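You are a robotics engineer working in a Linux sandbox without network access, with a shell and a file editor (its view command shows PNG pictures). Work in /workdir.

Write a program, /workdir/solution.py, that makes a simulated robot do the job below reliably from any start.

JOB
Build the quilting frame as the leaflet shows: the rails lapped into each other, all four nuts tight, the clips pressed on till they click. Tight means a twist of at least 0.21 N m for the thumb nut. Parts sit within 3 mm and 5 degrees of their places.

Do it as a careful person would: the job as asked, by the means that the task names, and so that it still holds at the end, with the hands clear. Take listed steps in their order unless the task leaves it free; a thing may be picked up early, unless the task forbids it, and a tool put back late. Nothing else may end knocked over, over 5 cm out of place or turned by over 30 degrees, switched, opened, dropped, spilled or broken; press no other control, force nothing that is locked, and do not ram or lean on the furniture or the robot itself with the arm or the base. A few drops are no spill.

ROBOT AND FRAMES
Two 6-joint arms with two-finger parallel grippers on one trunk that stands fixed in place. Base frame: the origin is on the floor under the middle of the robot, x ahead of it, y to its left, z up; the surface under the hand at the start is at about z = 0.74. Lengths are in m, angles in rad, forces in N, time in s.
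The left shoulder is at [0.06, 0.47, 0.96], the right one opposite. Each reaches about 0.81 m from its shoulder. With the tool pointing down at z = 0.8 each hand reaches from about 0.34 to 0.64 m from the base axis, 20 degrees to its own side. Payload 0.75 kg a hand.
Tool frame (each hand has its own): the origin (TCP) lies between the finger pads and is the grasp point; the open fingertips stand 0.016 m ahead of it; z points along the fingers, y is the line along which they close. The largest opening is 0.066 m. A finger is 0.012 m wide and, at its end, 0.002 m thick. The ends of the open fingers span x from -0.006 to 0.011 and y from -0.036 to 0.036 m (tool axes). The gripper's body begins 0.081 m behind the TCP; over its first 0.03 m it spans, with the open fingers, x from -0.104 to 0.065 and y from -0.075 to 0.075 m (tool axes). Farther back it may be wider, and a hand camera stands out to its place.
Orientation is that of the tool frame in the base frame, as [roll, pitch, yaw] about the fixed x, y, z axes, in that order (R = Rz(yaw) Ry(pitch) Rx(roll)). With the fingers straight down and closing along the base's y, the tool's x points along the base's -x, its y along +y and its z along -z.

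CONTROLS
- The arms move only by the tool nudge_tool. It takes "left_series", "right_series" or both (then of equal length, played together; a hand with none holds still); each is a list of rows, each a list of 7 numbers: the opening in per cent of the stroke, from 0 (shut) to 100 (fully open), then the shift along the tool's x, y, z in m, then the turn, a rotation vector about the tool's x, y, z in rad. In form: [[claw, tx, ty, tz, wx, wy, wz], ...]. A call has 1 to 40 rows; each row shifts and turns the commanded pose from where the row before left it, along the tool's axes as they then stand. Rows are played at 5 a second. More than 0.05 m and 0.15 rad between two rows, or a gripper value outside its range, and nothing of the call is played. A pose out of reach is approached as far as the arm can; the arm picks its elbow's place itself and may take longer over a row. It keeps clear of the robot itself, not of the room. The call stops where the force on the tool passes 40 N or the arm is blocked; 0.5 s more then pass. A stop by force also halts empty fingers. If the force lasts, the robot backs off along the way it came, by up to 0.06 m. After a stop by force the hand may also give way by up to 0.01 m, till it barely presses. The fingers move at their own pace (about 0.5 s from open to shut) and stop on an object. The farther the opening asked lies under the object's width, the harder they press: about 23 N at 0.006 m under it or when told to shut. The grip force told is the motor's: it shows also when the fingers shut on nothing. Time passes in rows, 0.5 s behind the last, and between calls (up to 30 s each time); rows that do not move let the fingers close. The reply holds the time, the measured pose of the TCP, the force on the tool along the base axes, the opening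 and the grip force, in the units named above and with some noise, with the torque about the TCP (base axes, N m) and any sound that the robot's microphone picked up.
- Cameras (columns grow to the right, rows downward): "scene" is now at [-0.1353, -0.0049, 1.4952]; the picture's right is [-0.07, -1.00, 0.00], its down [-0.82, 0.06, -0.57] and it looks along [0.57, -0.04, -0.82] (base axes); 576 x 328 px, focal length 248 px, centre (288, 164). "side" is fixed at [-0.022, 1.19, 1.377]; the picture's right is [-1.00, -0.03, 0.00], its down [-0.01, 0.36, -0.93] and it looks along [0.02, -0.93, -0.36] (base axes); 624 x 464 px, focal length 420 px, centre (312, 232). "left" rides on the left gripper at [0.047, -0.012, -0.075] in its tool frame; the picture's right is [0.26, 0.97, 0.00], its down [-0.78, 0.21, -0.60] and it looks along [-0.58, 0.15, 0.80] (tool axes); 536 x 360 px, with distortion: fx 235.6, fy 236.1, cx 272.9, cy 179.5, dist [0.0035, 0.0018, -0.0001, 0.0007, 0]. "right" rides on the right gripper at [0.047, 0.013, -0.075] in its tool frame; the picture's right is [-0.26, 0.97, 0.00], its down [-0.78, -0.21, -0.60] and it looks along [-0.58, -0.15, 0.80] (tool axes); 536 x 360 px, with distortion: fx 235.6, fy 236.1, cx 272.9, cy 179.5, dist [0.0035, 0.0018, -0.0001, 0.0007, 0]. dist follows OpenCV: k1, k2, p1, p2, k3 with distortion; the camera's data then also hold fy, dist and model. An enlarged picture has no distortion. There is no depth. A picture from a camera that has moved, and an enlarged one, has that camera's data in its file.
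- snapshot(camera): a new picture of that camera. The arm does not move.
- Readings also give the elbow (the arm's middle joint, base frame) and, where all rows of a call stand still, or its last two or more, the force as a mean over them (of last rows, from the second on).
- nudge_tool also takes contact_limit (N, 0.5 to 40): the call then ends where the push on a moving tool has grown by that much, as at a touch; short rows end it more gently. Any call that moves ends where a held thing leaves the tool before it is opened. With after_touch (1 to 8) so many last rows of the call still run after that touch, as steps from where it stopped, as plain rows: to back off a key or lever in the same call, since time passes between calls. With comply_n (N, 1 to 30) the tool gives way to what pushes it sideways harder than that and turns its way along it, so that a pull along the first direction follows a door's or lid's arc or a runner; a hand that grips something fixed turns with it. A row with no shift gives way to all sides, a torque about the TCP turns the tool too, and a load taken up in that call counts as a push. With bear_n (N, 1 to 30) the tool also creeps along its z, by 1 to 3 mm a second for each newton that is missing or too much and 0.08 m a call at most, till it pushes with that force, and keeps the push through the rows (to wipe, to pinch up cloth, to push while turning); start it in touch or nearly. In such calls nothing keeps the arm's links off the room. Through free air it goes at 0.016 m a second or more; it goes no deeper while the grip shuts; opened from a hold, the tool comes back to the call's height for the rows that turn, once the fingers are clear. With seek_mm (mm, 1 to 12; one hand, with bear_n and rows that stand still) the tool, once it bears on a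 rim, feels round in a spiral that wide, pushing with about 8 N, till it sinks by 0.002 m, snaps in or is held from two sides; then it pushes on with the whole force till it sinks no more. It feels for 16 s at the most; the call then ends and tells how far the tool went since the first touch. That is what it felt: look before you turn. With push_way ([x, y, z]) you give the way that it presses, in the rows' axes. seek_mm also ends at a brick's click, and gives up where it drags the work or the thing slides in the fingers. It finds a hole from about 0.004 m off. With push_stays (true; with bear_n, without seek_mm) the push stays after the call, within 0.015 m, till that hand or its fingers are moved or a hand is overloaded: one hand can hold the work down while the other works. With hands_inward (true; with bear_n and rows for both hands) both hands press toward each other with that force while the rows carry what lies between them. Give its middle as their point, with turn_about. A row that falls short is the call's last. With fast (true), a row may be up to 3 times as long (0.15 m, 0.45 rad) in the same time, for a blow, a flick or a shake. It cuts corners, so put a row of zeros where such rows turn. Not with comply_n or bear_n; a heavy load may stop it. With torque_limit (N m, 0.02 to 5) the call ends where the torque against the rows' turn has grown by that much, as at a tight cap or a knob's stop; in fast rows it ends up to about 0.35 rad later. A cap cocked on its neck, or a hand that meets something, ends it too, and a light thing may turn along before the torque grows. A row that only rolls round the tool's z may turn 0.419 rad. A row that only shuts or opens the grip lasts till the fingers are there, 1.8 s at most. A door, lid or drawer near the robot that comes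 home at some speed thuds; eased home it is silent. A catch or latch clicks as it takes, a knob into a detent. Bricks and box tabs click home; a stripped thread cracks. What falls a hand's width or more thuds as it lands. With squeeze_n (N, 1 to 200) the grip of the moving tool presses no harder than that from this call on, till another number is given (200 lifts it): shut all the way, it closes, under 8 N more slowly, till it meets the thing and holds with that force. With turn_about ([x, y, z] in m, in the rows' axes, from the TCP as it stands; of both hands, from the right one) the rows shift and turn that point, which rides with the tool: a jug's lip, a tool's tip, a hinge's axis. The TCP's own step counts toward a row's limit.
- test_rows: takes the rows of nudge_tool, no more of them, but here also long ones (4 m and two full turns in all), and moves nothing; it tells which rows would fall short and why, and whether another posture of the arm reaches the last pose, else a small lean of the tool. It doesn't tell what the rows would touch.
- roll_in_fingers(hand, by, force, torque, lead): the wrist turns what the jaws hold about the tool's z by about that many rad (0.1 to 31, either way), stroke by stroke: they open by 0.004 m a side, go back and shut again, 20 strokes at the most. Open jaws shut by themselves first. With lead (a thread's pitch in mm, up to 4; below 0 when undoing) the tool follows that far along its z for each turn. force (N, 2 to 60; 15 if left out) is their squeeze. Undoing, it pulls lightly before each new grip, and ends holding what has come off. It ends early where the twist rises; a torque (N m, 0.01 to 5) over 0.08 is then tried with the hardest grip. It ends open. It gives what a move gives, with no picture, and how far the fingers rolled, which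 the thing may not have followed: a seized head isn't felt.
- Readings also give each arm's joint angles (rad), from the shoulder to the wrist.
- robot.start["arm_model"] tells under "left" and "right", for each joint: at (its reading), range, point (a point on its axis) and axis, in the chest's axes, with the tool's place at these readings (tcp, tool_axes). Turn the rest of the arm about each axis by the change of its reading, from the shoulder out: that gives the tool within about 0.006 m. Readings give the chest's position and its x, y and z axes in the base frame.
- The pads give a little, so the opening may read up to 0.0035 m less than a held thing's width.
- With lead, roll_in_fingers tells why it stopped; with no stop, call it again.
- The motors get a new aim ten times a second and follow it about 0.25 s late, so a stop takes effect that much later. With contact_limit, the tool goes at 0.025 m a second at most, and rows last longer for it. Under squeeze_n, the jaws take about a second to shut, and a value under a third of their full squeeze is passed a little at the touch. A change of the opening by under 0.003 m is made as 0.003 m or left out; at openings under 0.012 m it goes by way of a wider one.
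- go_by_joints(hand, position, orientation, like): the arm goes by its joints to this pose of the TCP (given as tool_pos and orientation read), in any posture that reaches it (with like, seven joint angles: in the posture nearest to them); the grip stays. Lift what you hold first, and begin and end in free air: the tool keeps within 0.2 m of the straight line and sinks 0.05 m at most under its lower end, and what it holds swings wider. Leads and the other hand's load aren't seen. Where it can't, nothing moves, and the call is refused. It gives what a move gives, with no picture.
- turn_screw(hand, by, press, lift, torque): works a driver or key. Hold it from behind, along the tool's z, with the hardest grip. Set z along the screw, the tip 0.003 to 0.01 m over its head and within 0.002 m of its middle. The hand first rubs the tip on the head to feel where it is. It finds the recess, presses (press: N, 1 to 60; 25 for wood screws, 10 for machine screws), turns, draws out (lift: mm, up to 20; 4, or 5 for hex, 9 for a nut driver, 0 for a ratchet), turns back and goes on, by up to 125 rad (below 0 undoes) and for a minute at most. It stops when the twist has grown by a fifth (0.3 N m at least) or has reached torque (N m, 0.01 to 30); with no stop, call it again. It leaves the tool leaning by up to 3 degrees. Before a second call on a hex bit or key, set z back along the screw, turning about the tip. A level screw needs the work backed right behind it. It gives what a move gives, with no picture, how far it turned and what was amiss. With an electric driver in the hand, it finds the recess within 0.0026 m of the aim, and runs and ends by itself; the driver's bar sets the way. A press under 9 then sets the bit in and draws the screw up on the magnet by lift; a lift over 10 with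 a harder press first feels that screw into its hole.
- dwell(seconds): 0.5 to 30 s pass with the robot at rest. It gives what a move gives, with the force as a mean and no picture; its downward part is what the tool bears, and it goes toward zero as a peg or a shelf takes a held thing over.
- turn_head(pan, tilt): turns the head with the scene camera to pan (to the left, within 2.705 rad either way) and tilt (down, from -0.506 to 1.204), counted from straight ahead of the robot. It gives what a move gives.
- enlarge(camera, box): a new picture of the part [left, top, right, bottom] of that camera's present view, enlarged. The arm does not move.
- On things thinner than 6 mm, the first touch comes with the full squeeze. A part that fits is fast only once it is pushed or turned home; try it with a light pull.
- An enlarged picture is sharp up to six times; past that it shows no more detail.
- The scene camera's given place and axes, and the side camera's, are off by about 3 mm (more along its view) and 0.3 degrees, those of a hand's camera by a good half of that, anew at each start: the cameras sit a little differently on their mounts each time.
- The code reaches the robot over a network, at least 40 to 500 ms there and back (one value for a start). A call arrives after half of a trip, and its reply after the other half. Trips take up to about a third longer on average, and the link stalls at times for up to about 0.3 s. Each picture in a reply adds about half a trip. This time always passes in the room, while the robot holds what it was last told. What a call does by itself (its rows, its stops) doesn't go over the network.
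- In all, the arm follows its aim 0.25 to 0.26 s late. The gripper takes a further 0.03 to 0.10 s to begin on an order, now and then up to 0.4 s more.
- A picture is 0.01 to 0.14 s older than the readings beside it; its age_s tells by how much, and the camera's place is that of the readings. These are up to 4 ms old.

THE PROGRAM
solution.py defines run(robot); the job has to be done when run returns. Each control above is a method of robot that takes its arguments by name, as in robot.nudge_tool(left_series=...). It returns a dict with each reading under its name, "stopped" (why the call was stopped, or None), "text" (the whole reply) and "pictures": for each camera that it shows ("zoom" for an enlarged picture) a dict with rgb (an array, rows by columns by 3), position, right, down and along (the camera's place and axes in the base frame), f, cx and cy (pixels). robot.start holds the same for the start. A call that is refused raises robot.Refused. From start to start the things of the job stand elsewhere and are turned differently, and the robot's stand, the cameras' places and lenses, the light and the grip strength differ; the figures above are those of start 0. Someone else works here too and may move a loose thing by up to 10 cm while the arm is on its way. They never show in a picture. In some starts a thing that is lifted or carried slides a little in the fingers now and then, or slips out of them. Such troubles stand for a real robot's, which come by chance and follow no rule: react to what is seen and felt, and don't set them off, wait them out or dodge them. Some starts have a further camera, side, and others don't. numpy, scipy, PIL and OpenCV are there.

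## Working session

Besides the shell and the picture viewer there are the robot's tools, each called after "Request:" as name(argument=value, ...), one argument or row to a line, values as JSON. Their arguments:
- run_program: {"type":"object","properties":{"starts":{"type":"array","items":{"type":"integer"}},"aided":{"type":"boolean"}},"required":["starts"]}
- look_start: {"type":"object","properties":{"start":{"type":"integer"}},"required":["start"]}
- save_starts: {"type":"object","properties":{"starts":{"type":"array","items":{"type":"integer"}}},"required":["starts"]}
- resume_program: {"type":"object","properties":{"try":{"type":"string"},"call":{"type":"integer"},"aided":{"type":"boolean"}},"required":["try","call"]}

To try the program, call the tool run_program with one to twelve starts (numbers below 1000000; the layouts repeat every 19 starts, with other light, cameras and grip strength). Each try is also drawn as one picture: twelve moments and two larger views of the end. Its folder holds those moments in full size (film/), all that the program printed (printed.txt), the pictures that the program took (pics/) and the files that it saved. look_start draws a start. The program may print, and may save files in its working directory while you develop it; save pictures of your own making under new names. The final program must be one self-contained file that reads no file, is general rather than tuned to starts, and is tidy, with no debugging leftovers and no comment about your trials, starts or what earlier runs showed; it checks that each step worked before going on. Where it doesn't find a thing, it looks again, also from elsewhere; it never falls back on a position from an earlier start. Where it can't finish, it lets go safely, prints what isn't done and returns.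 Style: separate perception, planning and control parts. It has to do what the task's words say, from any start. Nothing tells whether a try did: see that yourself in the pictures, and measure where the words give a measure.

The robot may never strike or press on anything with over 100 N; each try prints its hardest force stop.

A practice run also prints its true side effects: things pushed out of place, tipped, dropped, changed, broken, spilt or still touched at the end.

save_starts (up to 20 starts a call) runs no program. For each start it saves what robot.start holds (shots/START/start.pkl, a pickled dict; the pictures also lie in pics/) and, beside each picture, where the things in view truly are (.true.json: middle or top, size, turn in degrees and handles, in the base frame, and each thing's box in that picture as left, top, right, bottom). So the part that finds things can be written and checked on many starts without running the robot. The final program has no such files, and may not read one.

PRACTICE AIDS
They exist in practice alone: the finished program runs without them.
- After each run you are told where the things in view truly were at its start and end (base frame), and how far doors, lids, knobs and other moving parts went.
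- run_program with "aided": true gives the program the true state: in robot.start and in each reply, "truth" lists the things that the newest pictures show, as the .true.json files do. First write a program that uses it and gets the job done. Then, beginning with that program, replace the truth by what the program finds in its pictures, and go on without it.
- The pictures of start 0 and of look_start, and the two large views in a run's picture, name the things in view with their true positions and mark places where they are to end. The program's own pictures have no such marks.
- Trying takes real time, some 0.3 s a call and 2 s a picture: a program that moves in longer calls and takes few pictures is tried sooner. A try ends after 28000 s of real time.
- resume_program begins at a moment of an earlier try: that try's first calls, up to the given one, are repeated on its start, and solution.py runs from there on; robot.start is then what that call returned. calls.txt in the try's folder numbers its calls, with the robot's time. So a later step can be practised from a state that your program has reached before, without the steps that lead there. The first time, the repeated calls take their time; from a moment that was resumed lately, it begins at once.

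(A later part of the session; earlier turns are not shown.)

```bash
cd /workdir && for n in 0 1 3 4 6 7 8 10 14 15 16; do echo -n "$n: "; awk '/ approach /{k=$4} / set_down/{printf "%s@%s ",k,$1}' runs/031_start$n/trace.txt | tr ' ' '\n' | while IFS=@ read k c; do [ -n "$c" ] && echo -n "$k $(awk -v c=$c '$1>c && $1<c+14' runs/031_start$n/moves.txt | grep -o 'p\[[^]]*\]' | tr -d 'p[],' | sort -k3 -n | head -1 | awk '{printf "(%.2f %.2f %.3f)",$1,$2,$3}') "; done; echo; done; cat tmp/right.py tmp/plan.py | cut -c1-250
```

```text
0: long (0.42 -0.06 0.780) short (0.34 0.15 0.757) 
1: long (0.35 -0.03 0.778) clip11 (0.42 -0.28 0.775) 
3: long (0.39 -0.05 0.782) short (0.36 -0.07 0.856) clip11 (0.54 -0.32 0.778) clip11 (0.41 -0.32 0.775) 
4: long (0.42 -0.05 0.781) short (0.39 -0.05 0.854) 
6: clip9 (0.31 -0.01 0.781) 
7: long (0.37 -0.04 0.776) short (0.29 0.18 0.764) short (0.43 -0.56 1.014) 
8: leg7 (0.36 0.00 0.784) leg7 (0.49 0.19 0.792) clip9 (0.49 -0.32 0.772) clip9 (0.49 -0.17 0.765) clip9 (0.30 -0.00 0.786) 
10: short (0.43 0.00 0.781) thumb (0.41 -0.15 0.860) clip9 (0.43 -0.03 0.779) 
14: leg6 (0.49 -0.09 0.778) long (0.43 -0.01 0.773) short (0.44 -0.02 0.775) clip11 (0.56 -0.34 0.769) clip10 (0.47 -0.34 0.774) clip10 (0.45 -0.34 0.771) 
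15: long (0.44 -0.05 0.784) short (0.44 0.10 0.765) short (0.46 0.08 0.762) 
16: long (0.37 0.00 0.779) 
import sys; sys.path.insert(0,'tmp')
from plan import *
import resource
rng=np.random.default_rng(int(sys.argv[1]))
def wt(T): return int(round(np.arctan2(-T[2,0],-T[2,2])/DEG))
for n in sys.argv[1:]:
    S,H=scene(n); P=Planner(S,H); y0=heading(S.base.pose()[:3,0])
    T=P.work_place(y0)
    if T is not None: S.base.put(T,doubt(1,1))
    for step in leaflet():
        kind=step[0].kind
        for R in kind.rests[1:]*(3 if kind is LEG else 1):
            seat=step[rng.integers(len(step))]; b=S.loose(kind)[0]; home=b.pose()
            while True:
                p=home[:3,3]+rng.normal(0,.06,3)*[1,1,0]; S.lay(b,kind.resting(p,rng.uniform(0,6.3),R),1,1)
                if room(apply(b.pose(),kind.cloud())+Z*.002,[t for t in S.things() if t is not b]).min()>0.001: break
            t0=time.time(); out=''
            for k in range(6):
                c,h,hold,st=P.route(b,seat); out+=f' {c:.1f}{h.name[0].upper()}{wt(b.pose()@hold)}'
                if st is None or c==np.inf: break
                b.put(h.pose()@inverse(hold),doubt(1,1),h); pl=P.placing(h,b,st,.04)
                out+=f'>{wt(pl@hold)}(up{pl[2,2]:.1f})'; b.put(kind.settled(pl),doubt(1,1))
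            if c==np.inf or k==5:
                G=GRIPS[kind]; out+=f' at {b.middle()} yaw {heading(b.pose()[:3,2]+b.pose()[:3,0])/DEG:.0f} seat {seat.place[:2,3]} end {P.holds(b,G,shifted(S.base.pose()@seat.place,Z*.004),seat.entry+.015)[0].round(1)} start {P.holds(b,G,b.pose(),.0
            print(n,kind.name,R[2].round().astype(int),out,'%.1fs'%(time.time()-t0),flush=True)
            b.put(home,doubt(1,1))
        for seat in step: S.loose(kind)[0].put(S.base.pose()@seat.place,doubt(1,1),S.base)
print(resource.getrusage(0).ru_maxrss//1000)
import sys,os; sys.path[:0]=['tmp']
from s import *
def scene(n):
    f=glob.glob(f'runs/01[69]_start{n}/log.pkl')[0]; c=f'tmp/scene{n}.pkl'
    if not os.path.exists(c):
        S=load(f)[0]; st=pickle.load(open(f,'rb'))['start']; open(c,'wb').write(dumps((S,[Hand(S.belief,h,st) for h in('left','right')])))
    return loads(open(c,'rb').read())
tilt=lambda T:int(round(np.arctan2(-T[2,0],-T[2,2])/DEG))
if __name__=='__main__':
 for n in sys.argv[1:]:
    S,H=scene(n); P=Planner(S,H); t0=time.time(); out=f'{n}: {P.remoteness(S.base.pose()):.1f}'
    y0=heading(S.base.pose()[:3,0])
    for k in range(3):
        T=P.work_place(y0)
        if T is None: break
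        d=difference(T,S.base.pose()); out+=f' drag {[tilt(h) for h in P.stud_holds(T)]} {d[:2]} turn {d[5]/DEG:.0f} -> {P.remoteness(T):.1f}'; S.base.put(T,doubt(1,1))
    print(out,'maxR %.2f'%np.linalg.norm((apply(S.base.pose(),STUDS)-H[1].kinematics.shoulder)[:,:2],axis=1).max()); out=''
    for step in leaflet():
        out+=' | '+step[0].kind.name[:2]
        for seat in sorted(step,key=lambda s:-min(P.route(b,s,True)[0] for b in S.loose(s.kind))):
            b=min(S.loose(seat.kind),key=lambda b:P.route(b,seat,True)[0]); out+=' '
            for k in range(4):
                c,h,hold,st=P.route(b,seat); out+=(f'{c:.1f}' if k==0 else '')+f'{h.name[0].upper()}{tilt(hold)}'
                if c>5 and os.environ.get('V'):
                    print(b.kind.name,b.middle(),'seat',apply(S.base.pose(),seat.place[:3,3]),'yaw',heading((S.base.pose()@seat.place)[:3,0])/DEG)
                    for T,r in((b.pose(),.04),(shifted(S.base.pose()@seat.place,Z*.004),seat.entry+.015)):
                        for th in(0,1): print(th,P.holds(b,T,r,th)[0].reshape(2,-1,11).min(1).round(1).ravel())
                if st is None: break
                out+='(%.2f,%.2f,%d)'%(*st[:2,3],(st[2,3]-.7399)*1e3); b.put(st,doubt(1,1))
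            b.put(S.base.pose()@seat.place,doubt(1,1),S.base)
            if seat.kind is NUT: h,arc=P.stroke(b); out+=f'~{h.name[0]}{tilt(arc[0])}x{len(arc)}'
    print('  ',out,'%.0fs'%(time.time()-t0),flush=True)
```

```bash
cd /workdir; ls; wc -l src/*.py
```

```text
build.py
dev
pics
runs
shots
solution.py
src
start0
tmp
tools
   112 src/00_head.py
    48 src/10_kin.py
   210 src/20_shapes.py
   286 src/30_belief.py
   204 src/35_fit.py
   120 src/38_overview.py
    36 src/40_scene.py
   183 src/42_world.py
   384 src/50_plan.py
   132 src/60_arm.py
   492 src/70_build.py
  2207 total
```

```bash
cd /workdir; cat src/70_*.py
```

```text
class Builder:
    """Does the job, step by step, and checks each step."""

    PADS = Z * 0.01
    PITCH = 1.25 * MM
    TWIST, LEAST_TWIST = 0.34, 0.23     # N m: what is aimed at, and what will do where the fingers keep slipping first

    def __init__(self, robot):
        self.scene = Scene()
        self.base, self.cameras = self.scene.base, Cameras(robot, self.scene.belief)
        self.arms = {hand: Arm(robot, hand) for hand in self.cameras.hands.values()}
        self.planner = Planner(self.scene, list(self.arms))
        self.steps, self.arm, self.held = leaflet(), None, None
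        self.troubles = (Trouble, robot.Refused, ValueError)

    # ---- Moving about

    def use(self, hand):
        """Makes a hand the working one; the other waits aside."""
        if self.arm is not self.arms[hand]:
            self.park()
            self.arm = self.arms[hand]
            self.arm.restart()

    def park(self):
        if self.arm:
            self.travel(self.planner.lookout(self.arm.hand))
            self.arm = None

    def travel(self, T):
        arm = self.arm
        if not self.held:
            arm.opening = Arm.STROKE
        self.expect(arm.follow(self.planner.path(arm.hand, arm.aim, arm.hand.posture(T), self.held)))

    def move(self, T, step=0.02):
        self.expect(self.arm.line(T, step))

    def expect(self, arrived):
        if self.held and self.arm.empty():
            raise Slipped(f"the {self.held.kind.name} has left the fingers")
        if not arrived:
            raise Trouble("the arm was stopped: " + self.arm.reply["stopped"])

    # ---- Looking

    def watch(self, view, *bodies):
        evidence = self.scene.track(view, bodies)
        for body in bodies:
            if evidence.share(body, 1) < 0.4:
                raise Trouble(f"the {body.kind.name} isn't seen where it should be")

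    def look(self, *bodies):
        self.watch(self.cameras.whole(self.arm.hand), *bodies)

    def side_views(self, points):
        """Close-ups of a place from idle hands and from the head."""
        idle = [hand for hand, arm in self.arms.items() if arm is not self.arm]
        return [self.cameras.close_up(owner, points, 0.06) for owner in [*idle, self.cameras.head]]

    def viewpoints(self, target, hand=None, skipped=0):
        """Takes a hand's camera to up to three places from which it sees a point, and yields the hand at each."""
        hand = hand or self.planner.nearest_hand(target)
        self.use(hand)
        for T in np.roll(self.planner.vantages(hand, target), -skipped, 0)[:3]:
            self.travel(T)
            yield hand

    def survey(self):
        self.park()
        self.scene.survey(self.cameras.overview())

    def look_round(self, targets, hand=None):
        """Looks at places with a hand's camera, which shows both the things there and the arm's errors."""
        for k, target in enumerate(targets):
            for view in map(self.cameras.whole, self.viewpoints(target, hand, k)):
                before, evidence = self.scene.belief.save(), self.scene.fit(view)
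                shares = [evidence.share(body) for body in evidence.sought]
                if not shares or np.median(shares) > 0.6:
                    self.scene.search([view])
                    break
                self.scene.belief.restore(before)

    def get_bearings(self):
        for hand in self.arms:
            self.use(hand)
        self.cameras.aim_head((0.45, -0.03, TABLE))
        self.survey()
        if not self.base.known:
            raise Trouble("the base isn't seen")
        for hand in self.arms:
            tray = min((tray.pose()[:3, 3] for tray in self.scene.trays), key=lambda p: size(p - hand.kinematics.shoulder))
            self.look_round([tray + share * (self.base.middle() - tray) for share in (0.5, 0, 0, 1)], hand)

    def hunt(self, body):
        """Looks for a missing part with the hands' cameras, first where it was last."""
        targets = np.array([(x, y, TABLE) for x in (0.32, 0.5) for y in np.arange(-0.54, 0.55, 0.18)])
        targets = [self.base.middle(), *targets[self.scene.on_table(targets, 0)]]
        for target in sorted(targets, key=lambda p: size(p - body.middle())):
            if not body.known:
                self.look_round([target])

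    def examine(self, body):
        """Makes sure from nearby that a part is there, and finds which way up it lies."""
        middle, sightings = body.middle(), []
        for hand in self.viewpoints(middle):
            close_up = self.cameras.close_up(hand, apply(body.pose(), body.kind.corners), 0.03)
            sightings.append(self.scene.reconsider(body, self.cameras.whole(hand), close_up))
        body.doubtful, body.ratings = False, 0
        if sightings and not any(sightings):
            self.scene.phantoms.append((body.kind, middle))
            body.lose()
            raise Trouble(f"the {body.kind.name} isn't seen from nearby")

    # ---- Taking and leaving

    def approach(self, body, hold):
        """Brings the open fingers round a body, looking again at each stage."""
        arm, watched = self.arm, [self.base, body] if body.parent else [body]
        self.travel(body.pose() @ hold @ pose(-Z * Planner.APPROACH))
        self.look(*watched)
        for gap, arm.opening in ((0.055, Arm.STROKE), (0.03, np.clip(span(body.kind, hold) + FINGER_ROOM, 0.034, Arm.STROKE))):
            self.move(body.pose() @ hold @ pose(-Z * gap))
            self.look(*watched)
        T = body.pose() @ hold
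        arm.settle(T @ pose(-Z * 0.025), self.PADS, 0.0012, 4)
        self.move(T @ pose(-Z * MM), 0.006)
        if size(apply(arm.hand.pose(), self.PADS) - apply(T, self.PADS)) > 0.006 or arm.settle(T, self.PADS, MM, 3) > 0.003:
            self.planner.failures.append(T)
            raise Trouble(f"the fingers don't get round the {body.kind.name}")

    def close_on(self, body, hold=pose()):
        if abs(self.arm.grip(0) + MM - span(body.kind, hold)) > 0.004:
            self.planner.failures.append(self.arm.hand.pose())
            raise Trouble(f"the fingers didn't close on the {body.kind.name}")

    def take(self, body, hand, hold):
        self.use(hand)
        self.approach(body, hold)
        self.close_on(body, hold)
        local = inverse(hand.pose()) @ body.pose()
        local = turned(local, swing((local @ hold)[:3, 1], Y), self.PADS)
        local = shifted(local, -Y * apply(local @ hold, self.PADS)[1])
        body.put(hand.pose() @ local, doubt([1, 0.5, 1], [1.5, 2, 1]), hand)
        self.held = body

    def pick(self, body, hand, hold):
        self.take(body, hand, hold)
        self.move(shifted(hand.pose(), Z * 0.035), 0.007)
        self.look(body)

    def let_go(self, parent=None):
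        """Opens the hand and draws it back."""
        arm, body, self.held = self.arm, self.held, None
        if body:
            body.put(body.kind.settled(body.pose()), doubt([1, 1, 2], 2 * min(1, 0.1 / body.kind.extent[0])), parent)
        arm.grip(min(Arm.STROKE, max(arm.opening, arm.hand.width + FINGER_ROOM)))
        self.move(arm.hand.pose() @ pose(-Z * 0.045), 0.012)

    def set_down(self, places, fees=0):
        body = self.held
        place = self.planner.placing(self.arm.hand, body, places, 0.04, fees)
        self.travel(shifted(place, Z * 0.025) @ inverse(body.local()))
        self.find_load()
        self.move(shifted(place, Z * 0.008) @ inverse(body.local()), 0.008)
        self.arm.settle(shifted(place, Z * 0.006) @ inverse(body.local()), self.PADS, 0.0012, 4)
        self.move(place @ inverse(body.local()), 0.002)
        self.let_go()
        self.look(body)

    def find_load(self):
        """Finds the load anew, as it may slide or swing in the fingers; tells whether it is still held much as it was."""
        body, view = self.held, self.cameras.whole(self.arm.hand)
        body.loosen(doubt([0.8, 0, 0.8], [0, 1.5, 0]))
        if self.scene.track(view, [body]).share(body, 1) > 0.4:
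            return True
        swung = [turned(body.local(), Y * angle * DEG, self.PADS) for angle in sorted(range(-90, 91, 6), key=abs)]
        self.scene.find_among(body, view.owner, swung, doubt([3, 1, 3], [2, 3, 1]), [view])
        return False

    def check_load(self):
        if not self.find_load():
            raise Trouble(f"the {self.held.kind.name} has swung in the fingers")

    # ---- Bringing the base within reach

    def draw_base_near(self, goal):
        """Slides the base by two studs, one in each hand."""
        holds = dict(zip(self.arms.values(), self.planner.stud_holds(goal)))
        self.park()
        try:
            for self.arm, hold in holds.items():
                self.approach(self.base, hold)
                self.close_on(self.base)
                self.base.loosen(self.base.freedom() / 4)
            start = self.base.pose()
            way = difference(goal, start)
            places = [moved(start, share * way) for share in np.linspace(0, 1 + 0.003 / max(0.05, size(way[:3])), 30)[1:]]
            grips = {arm: inverse(start) @ arm.hand.pose() for arm in holds}
            play({arm: arm.rows(arm.leading([arm.hand.posture(T @ grips[arm]) for T in places])) for arm in holds})
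            (a, b), (c, d) = zip(*[(apply(start @ grips[arm], self.PADS), apply(arm.hand.pose(), self.PADS)) for arm in holds])
            end = turned(start, Z * wrap(heading(d - c) - heading(b - a)), (a + b) / 2)
            self.base.slide(shifted(end, (c + d - a - b) / 2 * [1, 1, 0]))
        finally:
            for self.arm in holds:
                self.let_go()
                self.park()

    def bring_base_near(self, first_heading):
        for _ in range(3):
            goal = self.planner.work_place(first_heading)
            if goal is None:
                return
            self.draw_base_near(goal)
            self.survey()

    # ---- Mounting

    def fetch(self, seat):
        """Gets a part into a hand that can put it on a seat, changing hand or grip on the way if need be."""
        for body in self.scene.parts:
            if body.kind is seat.kind and not body.known:
                self.hunt(body)
        for body in self.scene.loose(seat.kind):
            if body.doubtful:
                self.examine(body)
        for body in self.planner.candidates(seat):
            for _ in range(6):
                cost, hand, hold, station = self.planner.route(body, seat)
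                if cost == np.inf:
                    break
                body.doubtful = not body.kind.upright(body.pose())
                self.pick(body, hand, hold)
                if station is None:
                    return
                self.set_down(station)
                if body.doubtful:
                    self.examine(body)
        raise Trouble(f"no {seat.kind.name} can be brought to its place")

    def over(self, seat, rise):
        """The tool's pose that holds the load above a seat."""
        return shifted(self.base.pose() @ seat.place, Z * rise) @ inverse(self.held.local())

    def offsets(self, seat):
        """How far the bores or ends of the load are from where they belong."""
        return apply(self.held.pose(), seat.kind.marks) - apply(self.base.pose() @ seat.place, seat.kind.marks)

    def bring_over(self, seat):
        hand, body = self.arm.hand, self.held
        place = self.planner.placing(hand, body, self.base.pose() @ seat.place, seat.entry + 0.015)
        seat.place = inverse(self.base.pose()) @ place
        sight = (self.over(seat, 0) @ hand.mount)[:3, 2]
        beyond = unit(sight * [1, 1, 0]) * 0.05 * max(0, -sight[2] - 0.4) * body.kind.round
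        self.travel(shifted(self.over(seat, seat.entry + 0.022), beyond))
        self.check_load()
        self.look(self.base)
        self.watch(self.cameras.close_up(hand, [*apply(place, body.kind.marks) + Z * seat.entry, body.middle()], 0.025))

    def put_on(self, seat):
        """Lowers the load onto a seat and leaves it there."""
        arm, body, seat.body = self.arm, self.held, None
        arm.clicked = False
        with contextlib.suppress(Slipped):      # it may have dropped into its place
            for gate in seat.gates:
                self.pass_gate(seat, gate)
            tips = apply(seat.place @ inverse(body.local()), hand_cloud(0.024)[0][:4])
            self.move(self.over(seat, max(seat.rise, seat.place[2, 3] - tips[:, 2].min())), 0.004)
            if seat.kind is SHORT_RAIL:
                self.wiggle(seat, -0.002, 0.005)
            if seat.push:
                arm.press(self.over(seat, 0), seat.push)
        seat.body, seat.clicked = body, arm.clicked and seat.kind is CLIP
        self.let_go(self.base)

    def pass_gate(self, seat, gate):
        """Lowers the load past a height at which it may catch; if it does, feels round, then lifts it and aims anew."""
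        arm, body = self.arm, self.held

        def caught():
            return self.offsets(seat)[:, 2].max() > gate - 0.003

        for attempt in range(8):
            if not caught():
                return
            short = -arm.hand.pose()[:3, 2] * [MM, MM, 0]   # a leaning hand slides forward when it meets something
            if attempt or gate == seat.entry:
                self.move(shifted(self.over(seat, gate + 0.005), short), 0.008)
                self.check_load()
                body.loosen(doubt([0.6, 0.15, 0.6], [0.4, 1.2, 0.2]))
                self.scene.fit_all(self.side_views(apply(body.pose(), body.kind.marks)))
                arm.settle(shifted(self.over(seat, gate + 0.002), short), apply(body.local(), body.kind.marks), 0.0005)
            self.move(shifted(self.over(seat, gate - 0.006), short), 0.002)
            if caught() and body.kind.round and attempt:
                arm.seek()
            elif caught() and not body.kind.round and (attempt > 1 or gate != seat.entry):
                self.wiggle(seat, gate - 0.006, 0.004 + MM * min(attempt, 4))
            self.base.loosen(self.base.freedom() / 5)
            if gate == seat.entry and not caught():
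                self.check_load()
        if caught():
            raise Trouble(f"the {body.kind.name} doesn't go on")

    def wiggle(self, seat, rise, reach):
        """Stirs the load over its seat while it bears lightly on what it has caught on."""
        T, middle, length = self.over(seat, rise), self.held.middle(), max(0.15, seat.kind.extent[0])
        phases = np.linspace(0, 2 * np.pi, 37)[1:, None]
        sways = reach * np.minimum(1, 2 * np.sin(phases / 2)) * np.sin(phases * [4, 3, 5])
        poses = [shifted(turned(T, Z * spin / length, middle), [x, y, 0]) for x, y, spin in sways]
        self.expect(self.arm.follow([self.arm.hand.posture(T) for T in poses]))

    def inspect(self, seat):
        """Tells how far the highest corner of a part that was let go stands above its seat."""
        body, kind = seat.body, seat.kind
        corners = apply(self.base.pose() @ seat.place, kind.corners)
        self.base.loosen(self.base.freedom() / 3)
        for hand in itertools.chain([self.arm.hand] if self.arm else [], self.viewpoints(corners.mean(axis=0))):
            views = [self.cameras.close_up(hand, corners, 0.08), *self.side_views(corners)]
            if self.scene.find_among(body, self.base, seat.perches(), doubt(0.8, 0) + body.swings(seat.place, 1), views):
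                rises = apply(body.local(), kind.corners)[:, 2] - apply(seat.place, kind.corners)[:, 2]
                if rises.mean() > -0.002:
                    return rises.mean() if kind.round else rises.max()
        seat.body = None
        body.lose()
        raise Trouble(f"the {kind.name} isn't seen at its place")

    def press_home(self, seat):
        """Presses a clip that sits loosely on its rail with the shut fingertips."""
        clip = seat.body
        hand, hold = self.planner.best_hold(clip)
        self.use(hand)
        top = shifted(hold, Z * (CLIP.height - apply(hold, hand_cloud(0)[0])[:, 2].min()))
        self.travel(shifted(clip.pose() @ top, Z * 0.04))
        self.look(self.base, clip)
        self.arm.grip(0)
        self.move(shifted(clip.pose() @ top, Z * 0.004), 0.008)
        self.arm.settle(shifted(clip.pose() @ top, Z * 0.003), self.PADS, MM, 4)
        self.arm.clicked = False
        self.arm.press(shifted(clip.pose() @ top, -Z * seat.rise), seat.push + 4)
        seat.clicked = self.arm.clicked
        self.move(shifted(hand.pose(), Z * 0.03), 0.008)
        self.arm.grip(Arm.STROKE)
        if not seat.clicked and self.inspect(seat) > MM:
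            self.planner.failures.append(clip.pose() @ hold)
            raise Trouble("the clip doesn't click on")

    # ---- Tightening

    def tighten(self, seat):
        """Runs a nut down stroke by stroke, then twists it tight."""
        nut = seat.body
        nut.put(self.base.pose() @ pose([*seat.place[:2, 3], nut.local()[2, 3]]), doubt([0.3, 0.3, 0.6], 0.1), self.base)
        hand, arc = self.planner.stroke(nut)
        self.use(hand)
        self.approach(nut, arc[0])
        down, enough = False, self.TWIST
        for count in range(14 + 480 // len(arc)):
            if down:
                twist = self.twist(nut, arc)
                if twist > enough:
                    self.let_go()
                    return
                enough = max(self.LEAST_TWIST, enough - 0.03 * (twist > 0.18))
            else:
                self.close_on(nut)
                free = self.arm.follow([hand.posture(shifted(nut.pose() @ T, -Z * MM)) for T in arc[1:]], torque_limit=0.12)
                down = not free or self.arm.twist(nut.middle()) > 0.15
            if self.off_centre(nut, arc) > 0.009:
                raise Trouble("the fingers slid off the nut")
            reached = np.argmax(np.sum((nut.pose() @ arc)[:, :3, 1] * hand.pose()[:3, 1], axis=1))
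            self.arm.grip(span(NUT) + FINGER_ROOM)
            self.expect(self.arm.follow([hand.posture(nut.pose() @ T) for T in arc[reached::-1]]))
            nut.anchor[2, 3] -= min(self.PITCH * reached / 48, max(0, nut.local()[2, 3] - seat.place[2, 3]))
            nut.loosen(doubt([0, 0, 0.3 + 0.7 * down], 0))
            self.base.loosen(self.base.freedom() / 4)
            self.look(self.base)
            if down or count % 4 == 3:
                self.scene.fit_all(self.side_views(nut.middle()))
                down = down and nut.local()[2, 3] < seat.place[2, 3] + 0.002
            self.arm.settle(nut.pose() @ arc[0], self.PADS, MM, 3)
        raise Trouble("the nut doesn't get tight")

    def off_centre(self, nut, arc):
        """How far the hand has strayed from turning about a nut's axis."""
        return size((apply(self.arm.hand.pose() @ inverse(arc[0]), NUT.middle) - nut.middle())[:2])

    def twist(self, nut, arc):
        """Turns a nut on in small steps till it is tight; gives the greatest twist beyond the arm's own friction."""
        arm, twists, greatest = self.arm, [0], 0
        poses = [turned(nut.pose() @ arc[0], -Z * angle * DEG, nut.middle()) for angle in np.arange(3, min(7.5 * (len(arc) - 1), 70), 3)]
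        self.move(poses[0])
        idle = arm.twist(nut.middle())
        self.close_on(nut)
        for T in poses[1:]:
            self.move(T)
            twists.append(arm.twist(nut.middle()) - idle)
            greatest = max(greatest, np.mean(twists[-2:]))
            if greatest > self.TWIST or self.off_centre(nut, arc) > 0.005:
                break
        return greatest

    # ---- The whole job

    def withdraw(self):
        """Takes the working hand straight out of whatever it is among, with its load if it still has it."""
        arm = self.arm
        arm.restart()
        if self.held:
            arm.grip(0)
            if arm.empty():
                self.held.lose()
                self.held = None
        if self.held:
            rise = Planner.CLEAR_HEIGHT - 0.015 - self.held.kind.bounds(self.held.pose())[0][2]
            self.move(shifted(arm.hand.pose(), Z * max(0, rise)), 0.005)
        elif arm.hand.pose()[2, 3] < Planner.CLEAR_HEIGHT + 0.01:
            self.let_go()

    def recover(self):
        """Gets the hands clear and empty, and takes stock."""
        if self.arm:
            self.withdraw()
        self.survey()
        if self.held:
            body = self.held
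            self.use(body.parent)
            self.find_load()
            places, fees = self.planner.turning_stations(body)
            body.doubtful = True
            self.set_down(places, fees + 4 * ~body.kind.upright(places))

    def persist(self, action, *arguments):
        """Carries out an action, taking stock and beginning it anew after each trouble."""
        for attempt in itertools.count():
            try:
                if attempt:
                    self.recover()
                return action(*arguments)
            except self.troubles:
                if attempt == 9:
                    raise

    def fill(self, seat):
        if not self.base.known:
            raise Trouble("the base isn't seen")
        if not seat.body:
            self.fetch(seat)
            self.bring_over(seat)
            self.put_on(seat)
        for attempt in itertools.count():
            if seat.clicked or self.inspect(seat) < seat.rise + 0.002:
                break
            if attempt == 3:
                raise Trouble(f"the {seat.kind.name} doesn't go down")
            self.take(seat.body, *self.planner.best_hold(seat.body))
            self.put_on(seat)
        if seat.kind is NUT:
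            self.tighten(seat)
        else:
            if seat.kind is CLIP and not seat.clicked:
                self.press_home(seat)
            seat.body.put(self.base.pose() @ seat.place, doubt([0.6, 0.6, 0.3], 0) + seat.body.swings(seat.place, 0.4), self.base)
        seat.done = True

    def build(self):
        self.persist(self.get_bearings)
        self.persist(self.bring_base_near, heading(self.base.pose()[:3, 0]))
        self.assemble()

    def assemble(self):
        for step in self.steps:
            for seat in sorted([seat for seat in step if not seat.done], key=self.planner.ease):
                self.persist(self.fill, seat)
        self.persist(self.park)

    def give_up(self, reason):
        for action in (self.recover, lambda: self.held and self.let_go(), self.park):
            with contextlib.suppress(*self.troubles):
                action()
        left = collections.Counter(seat.kind.name for step in self.steps for seat in step if not seat.done)
        print(f"Stopped: {reason}. Not done: " + ", ".join(f"{count} x {name}" for name, count in left.items()))


def run(robot):
    builder = Builder(robot)
    try:
        builder.build()
        print("The frame is built.")
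    except builder.troubles as trouble:
        builder.give_up(trouble)
```

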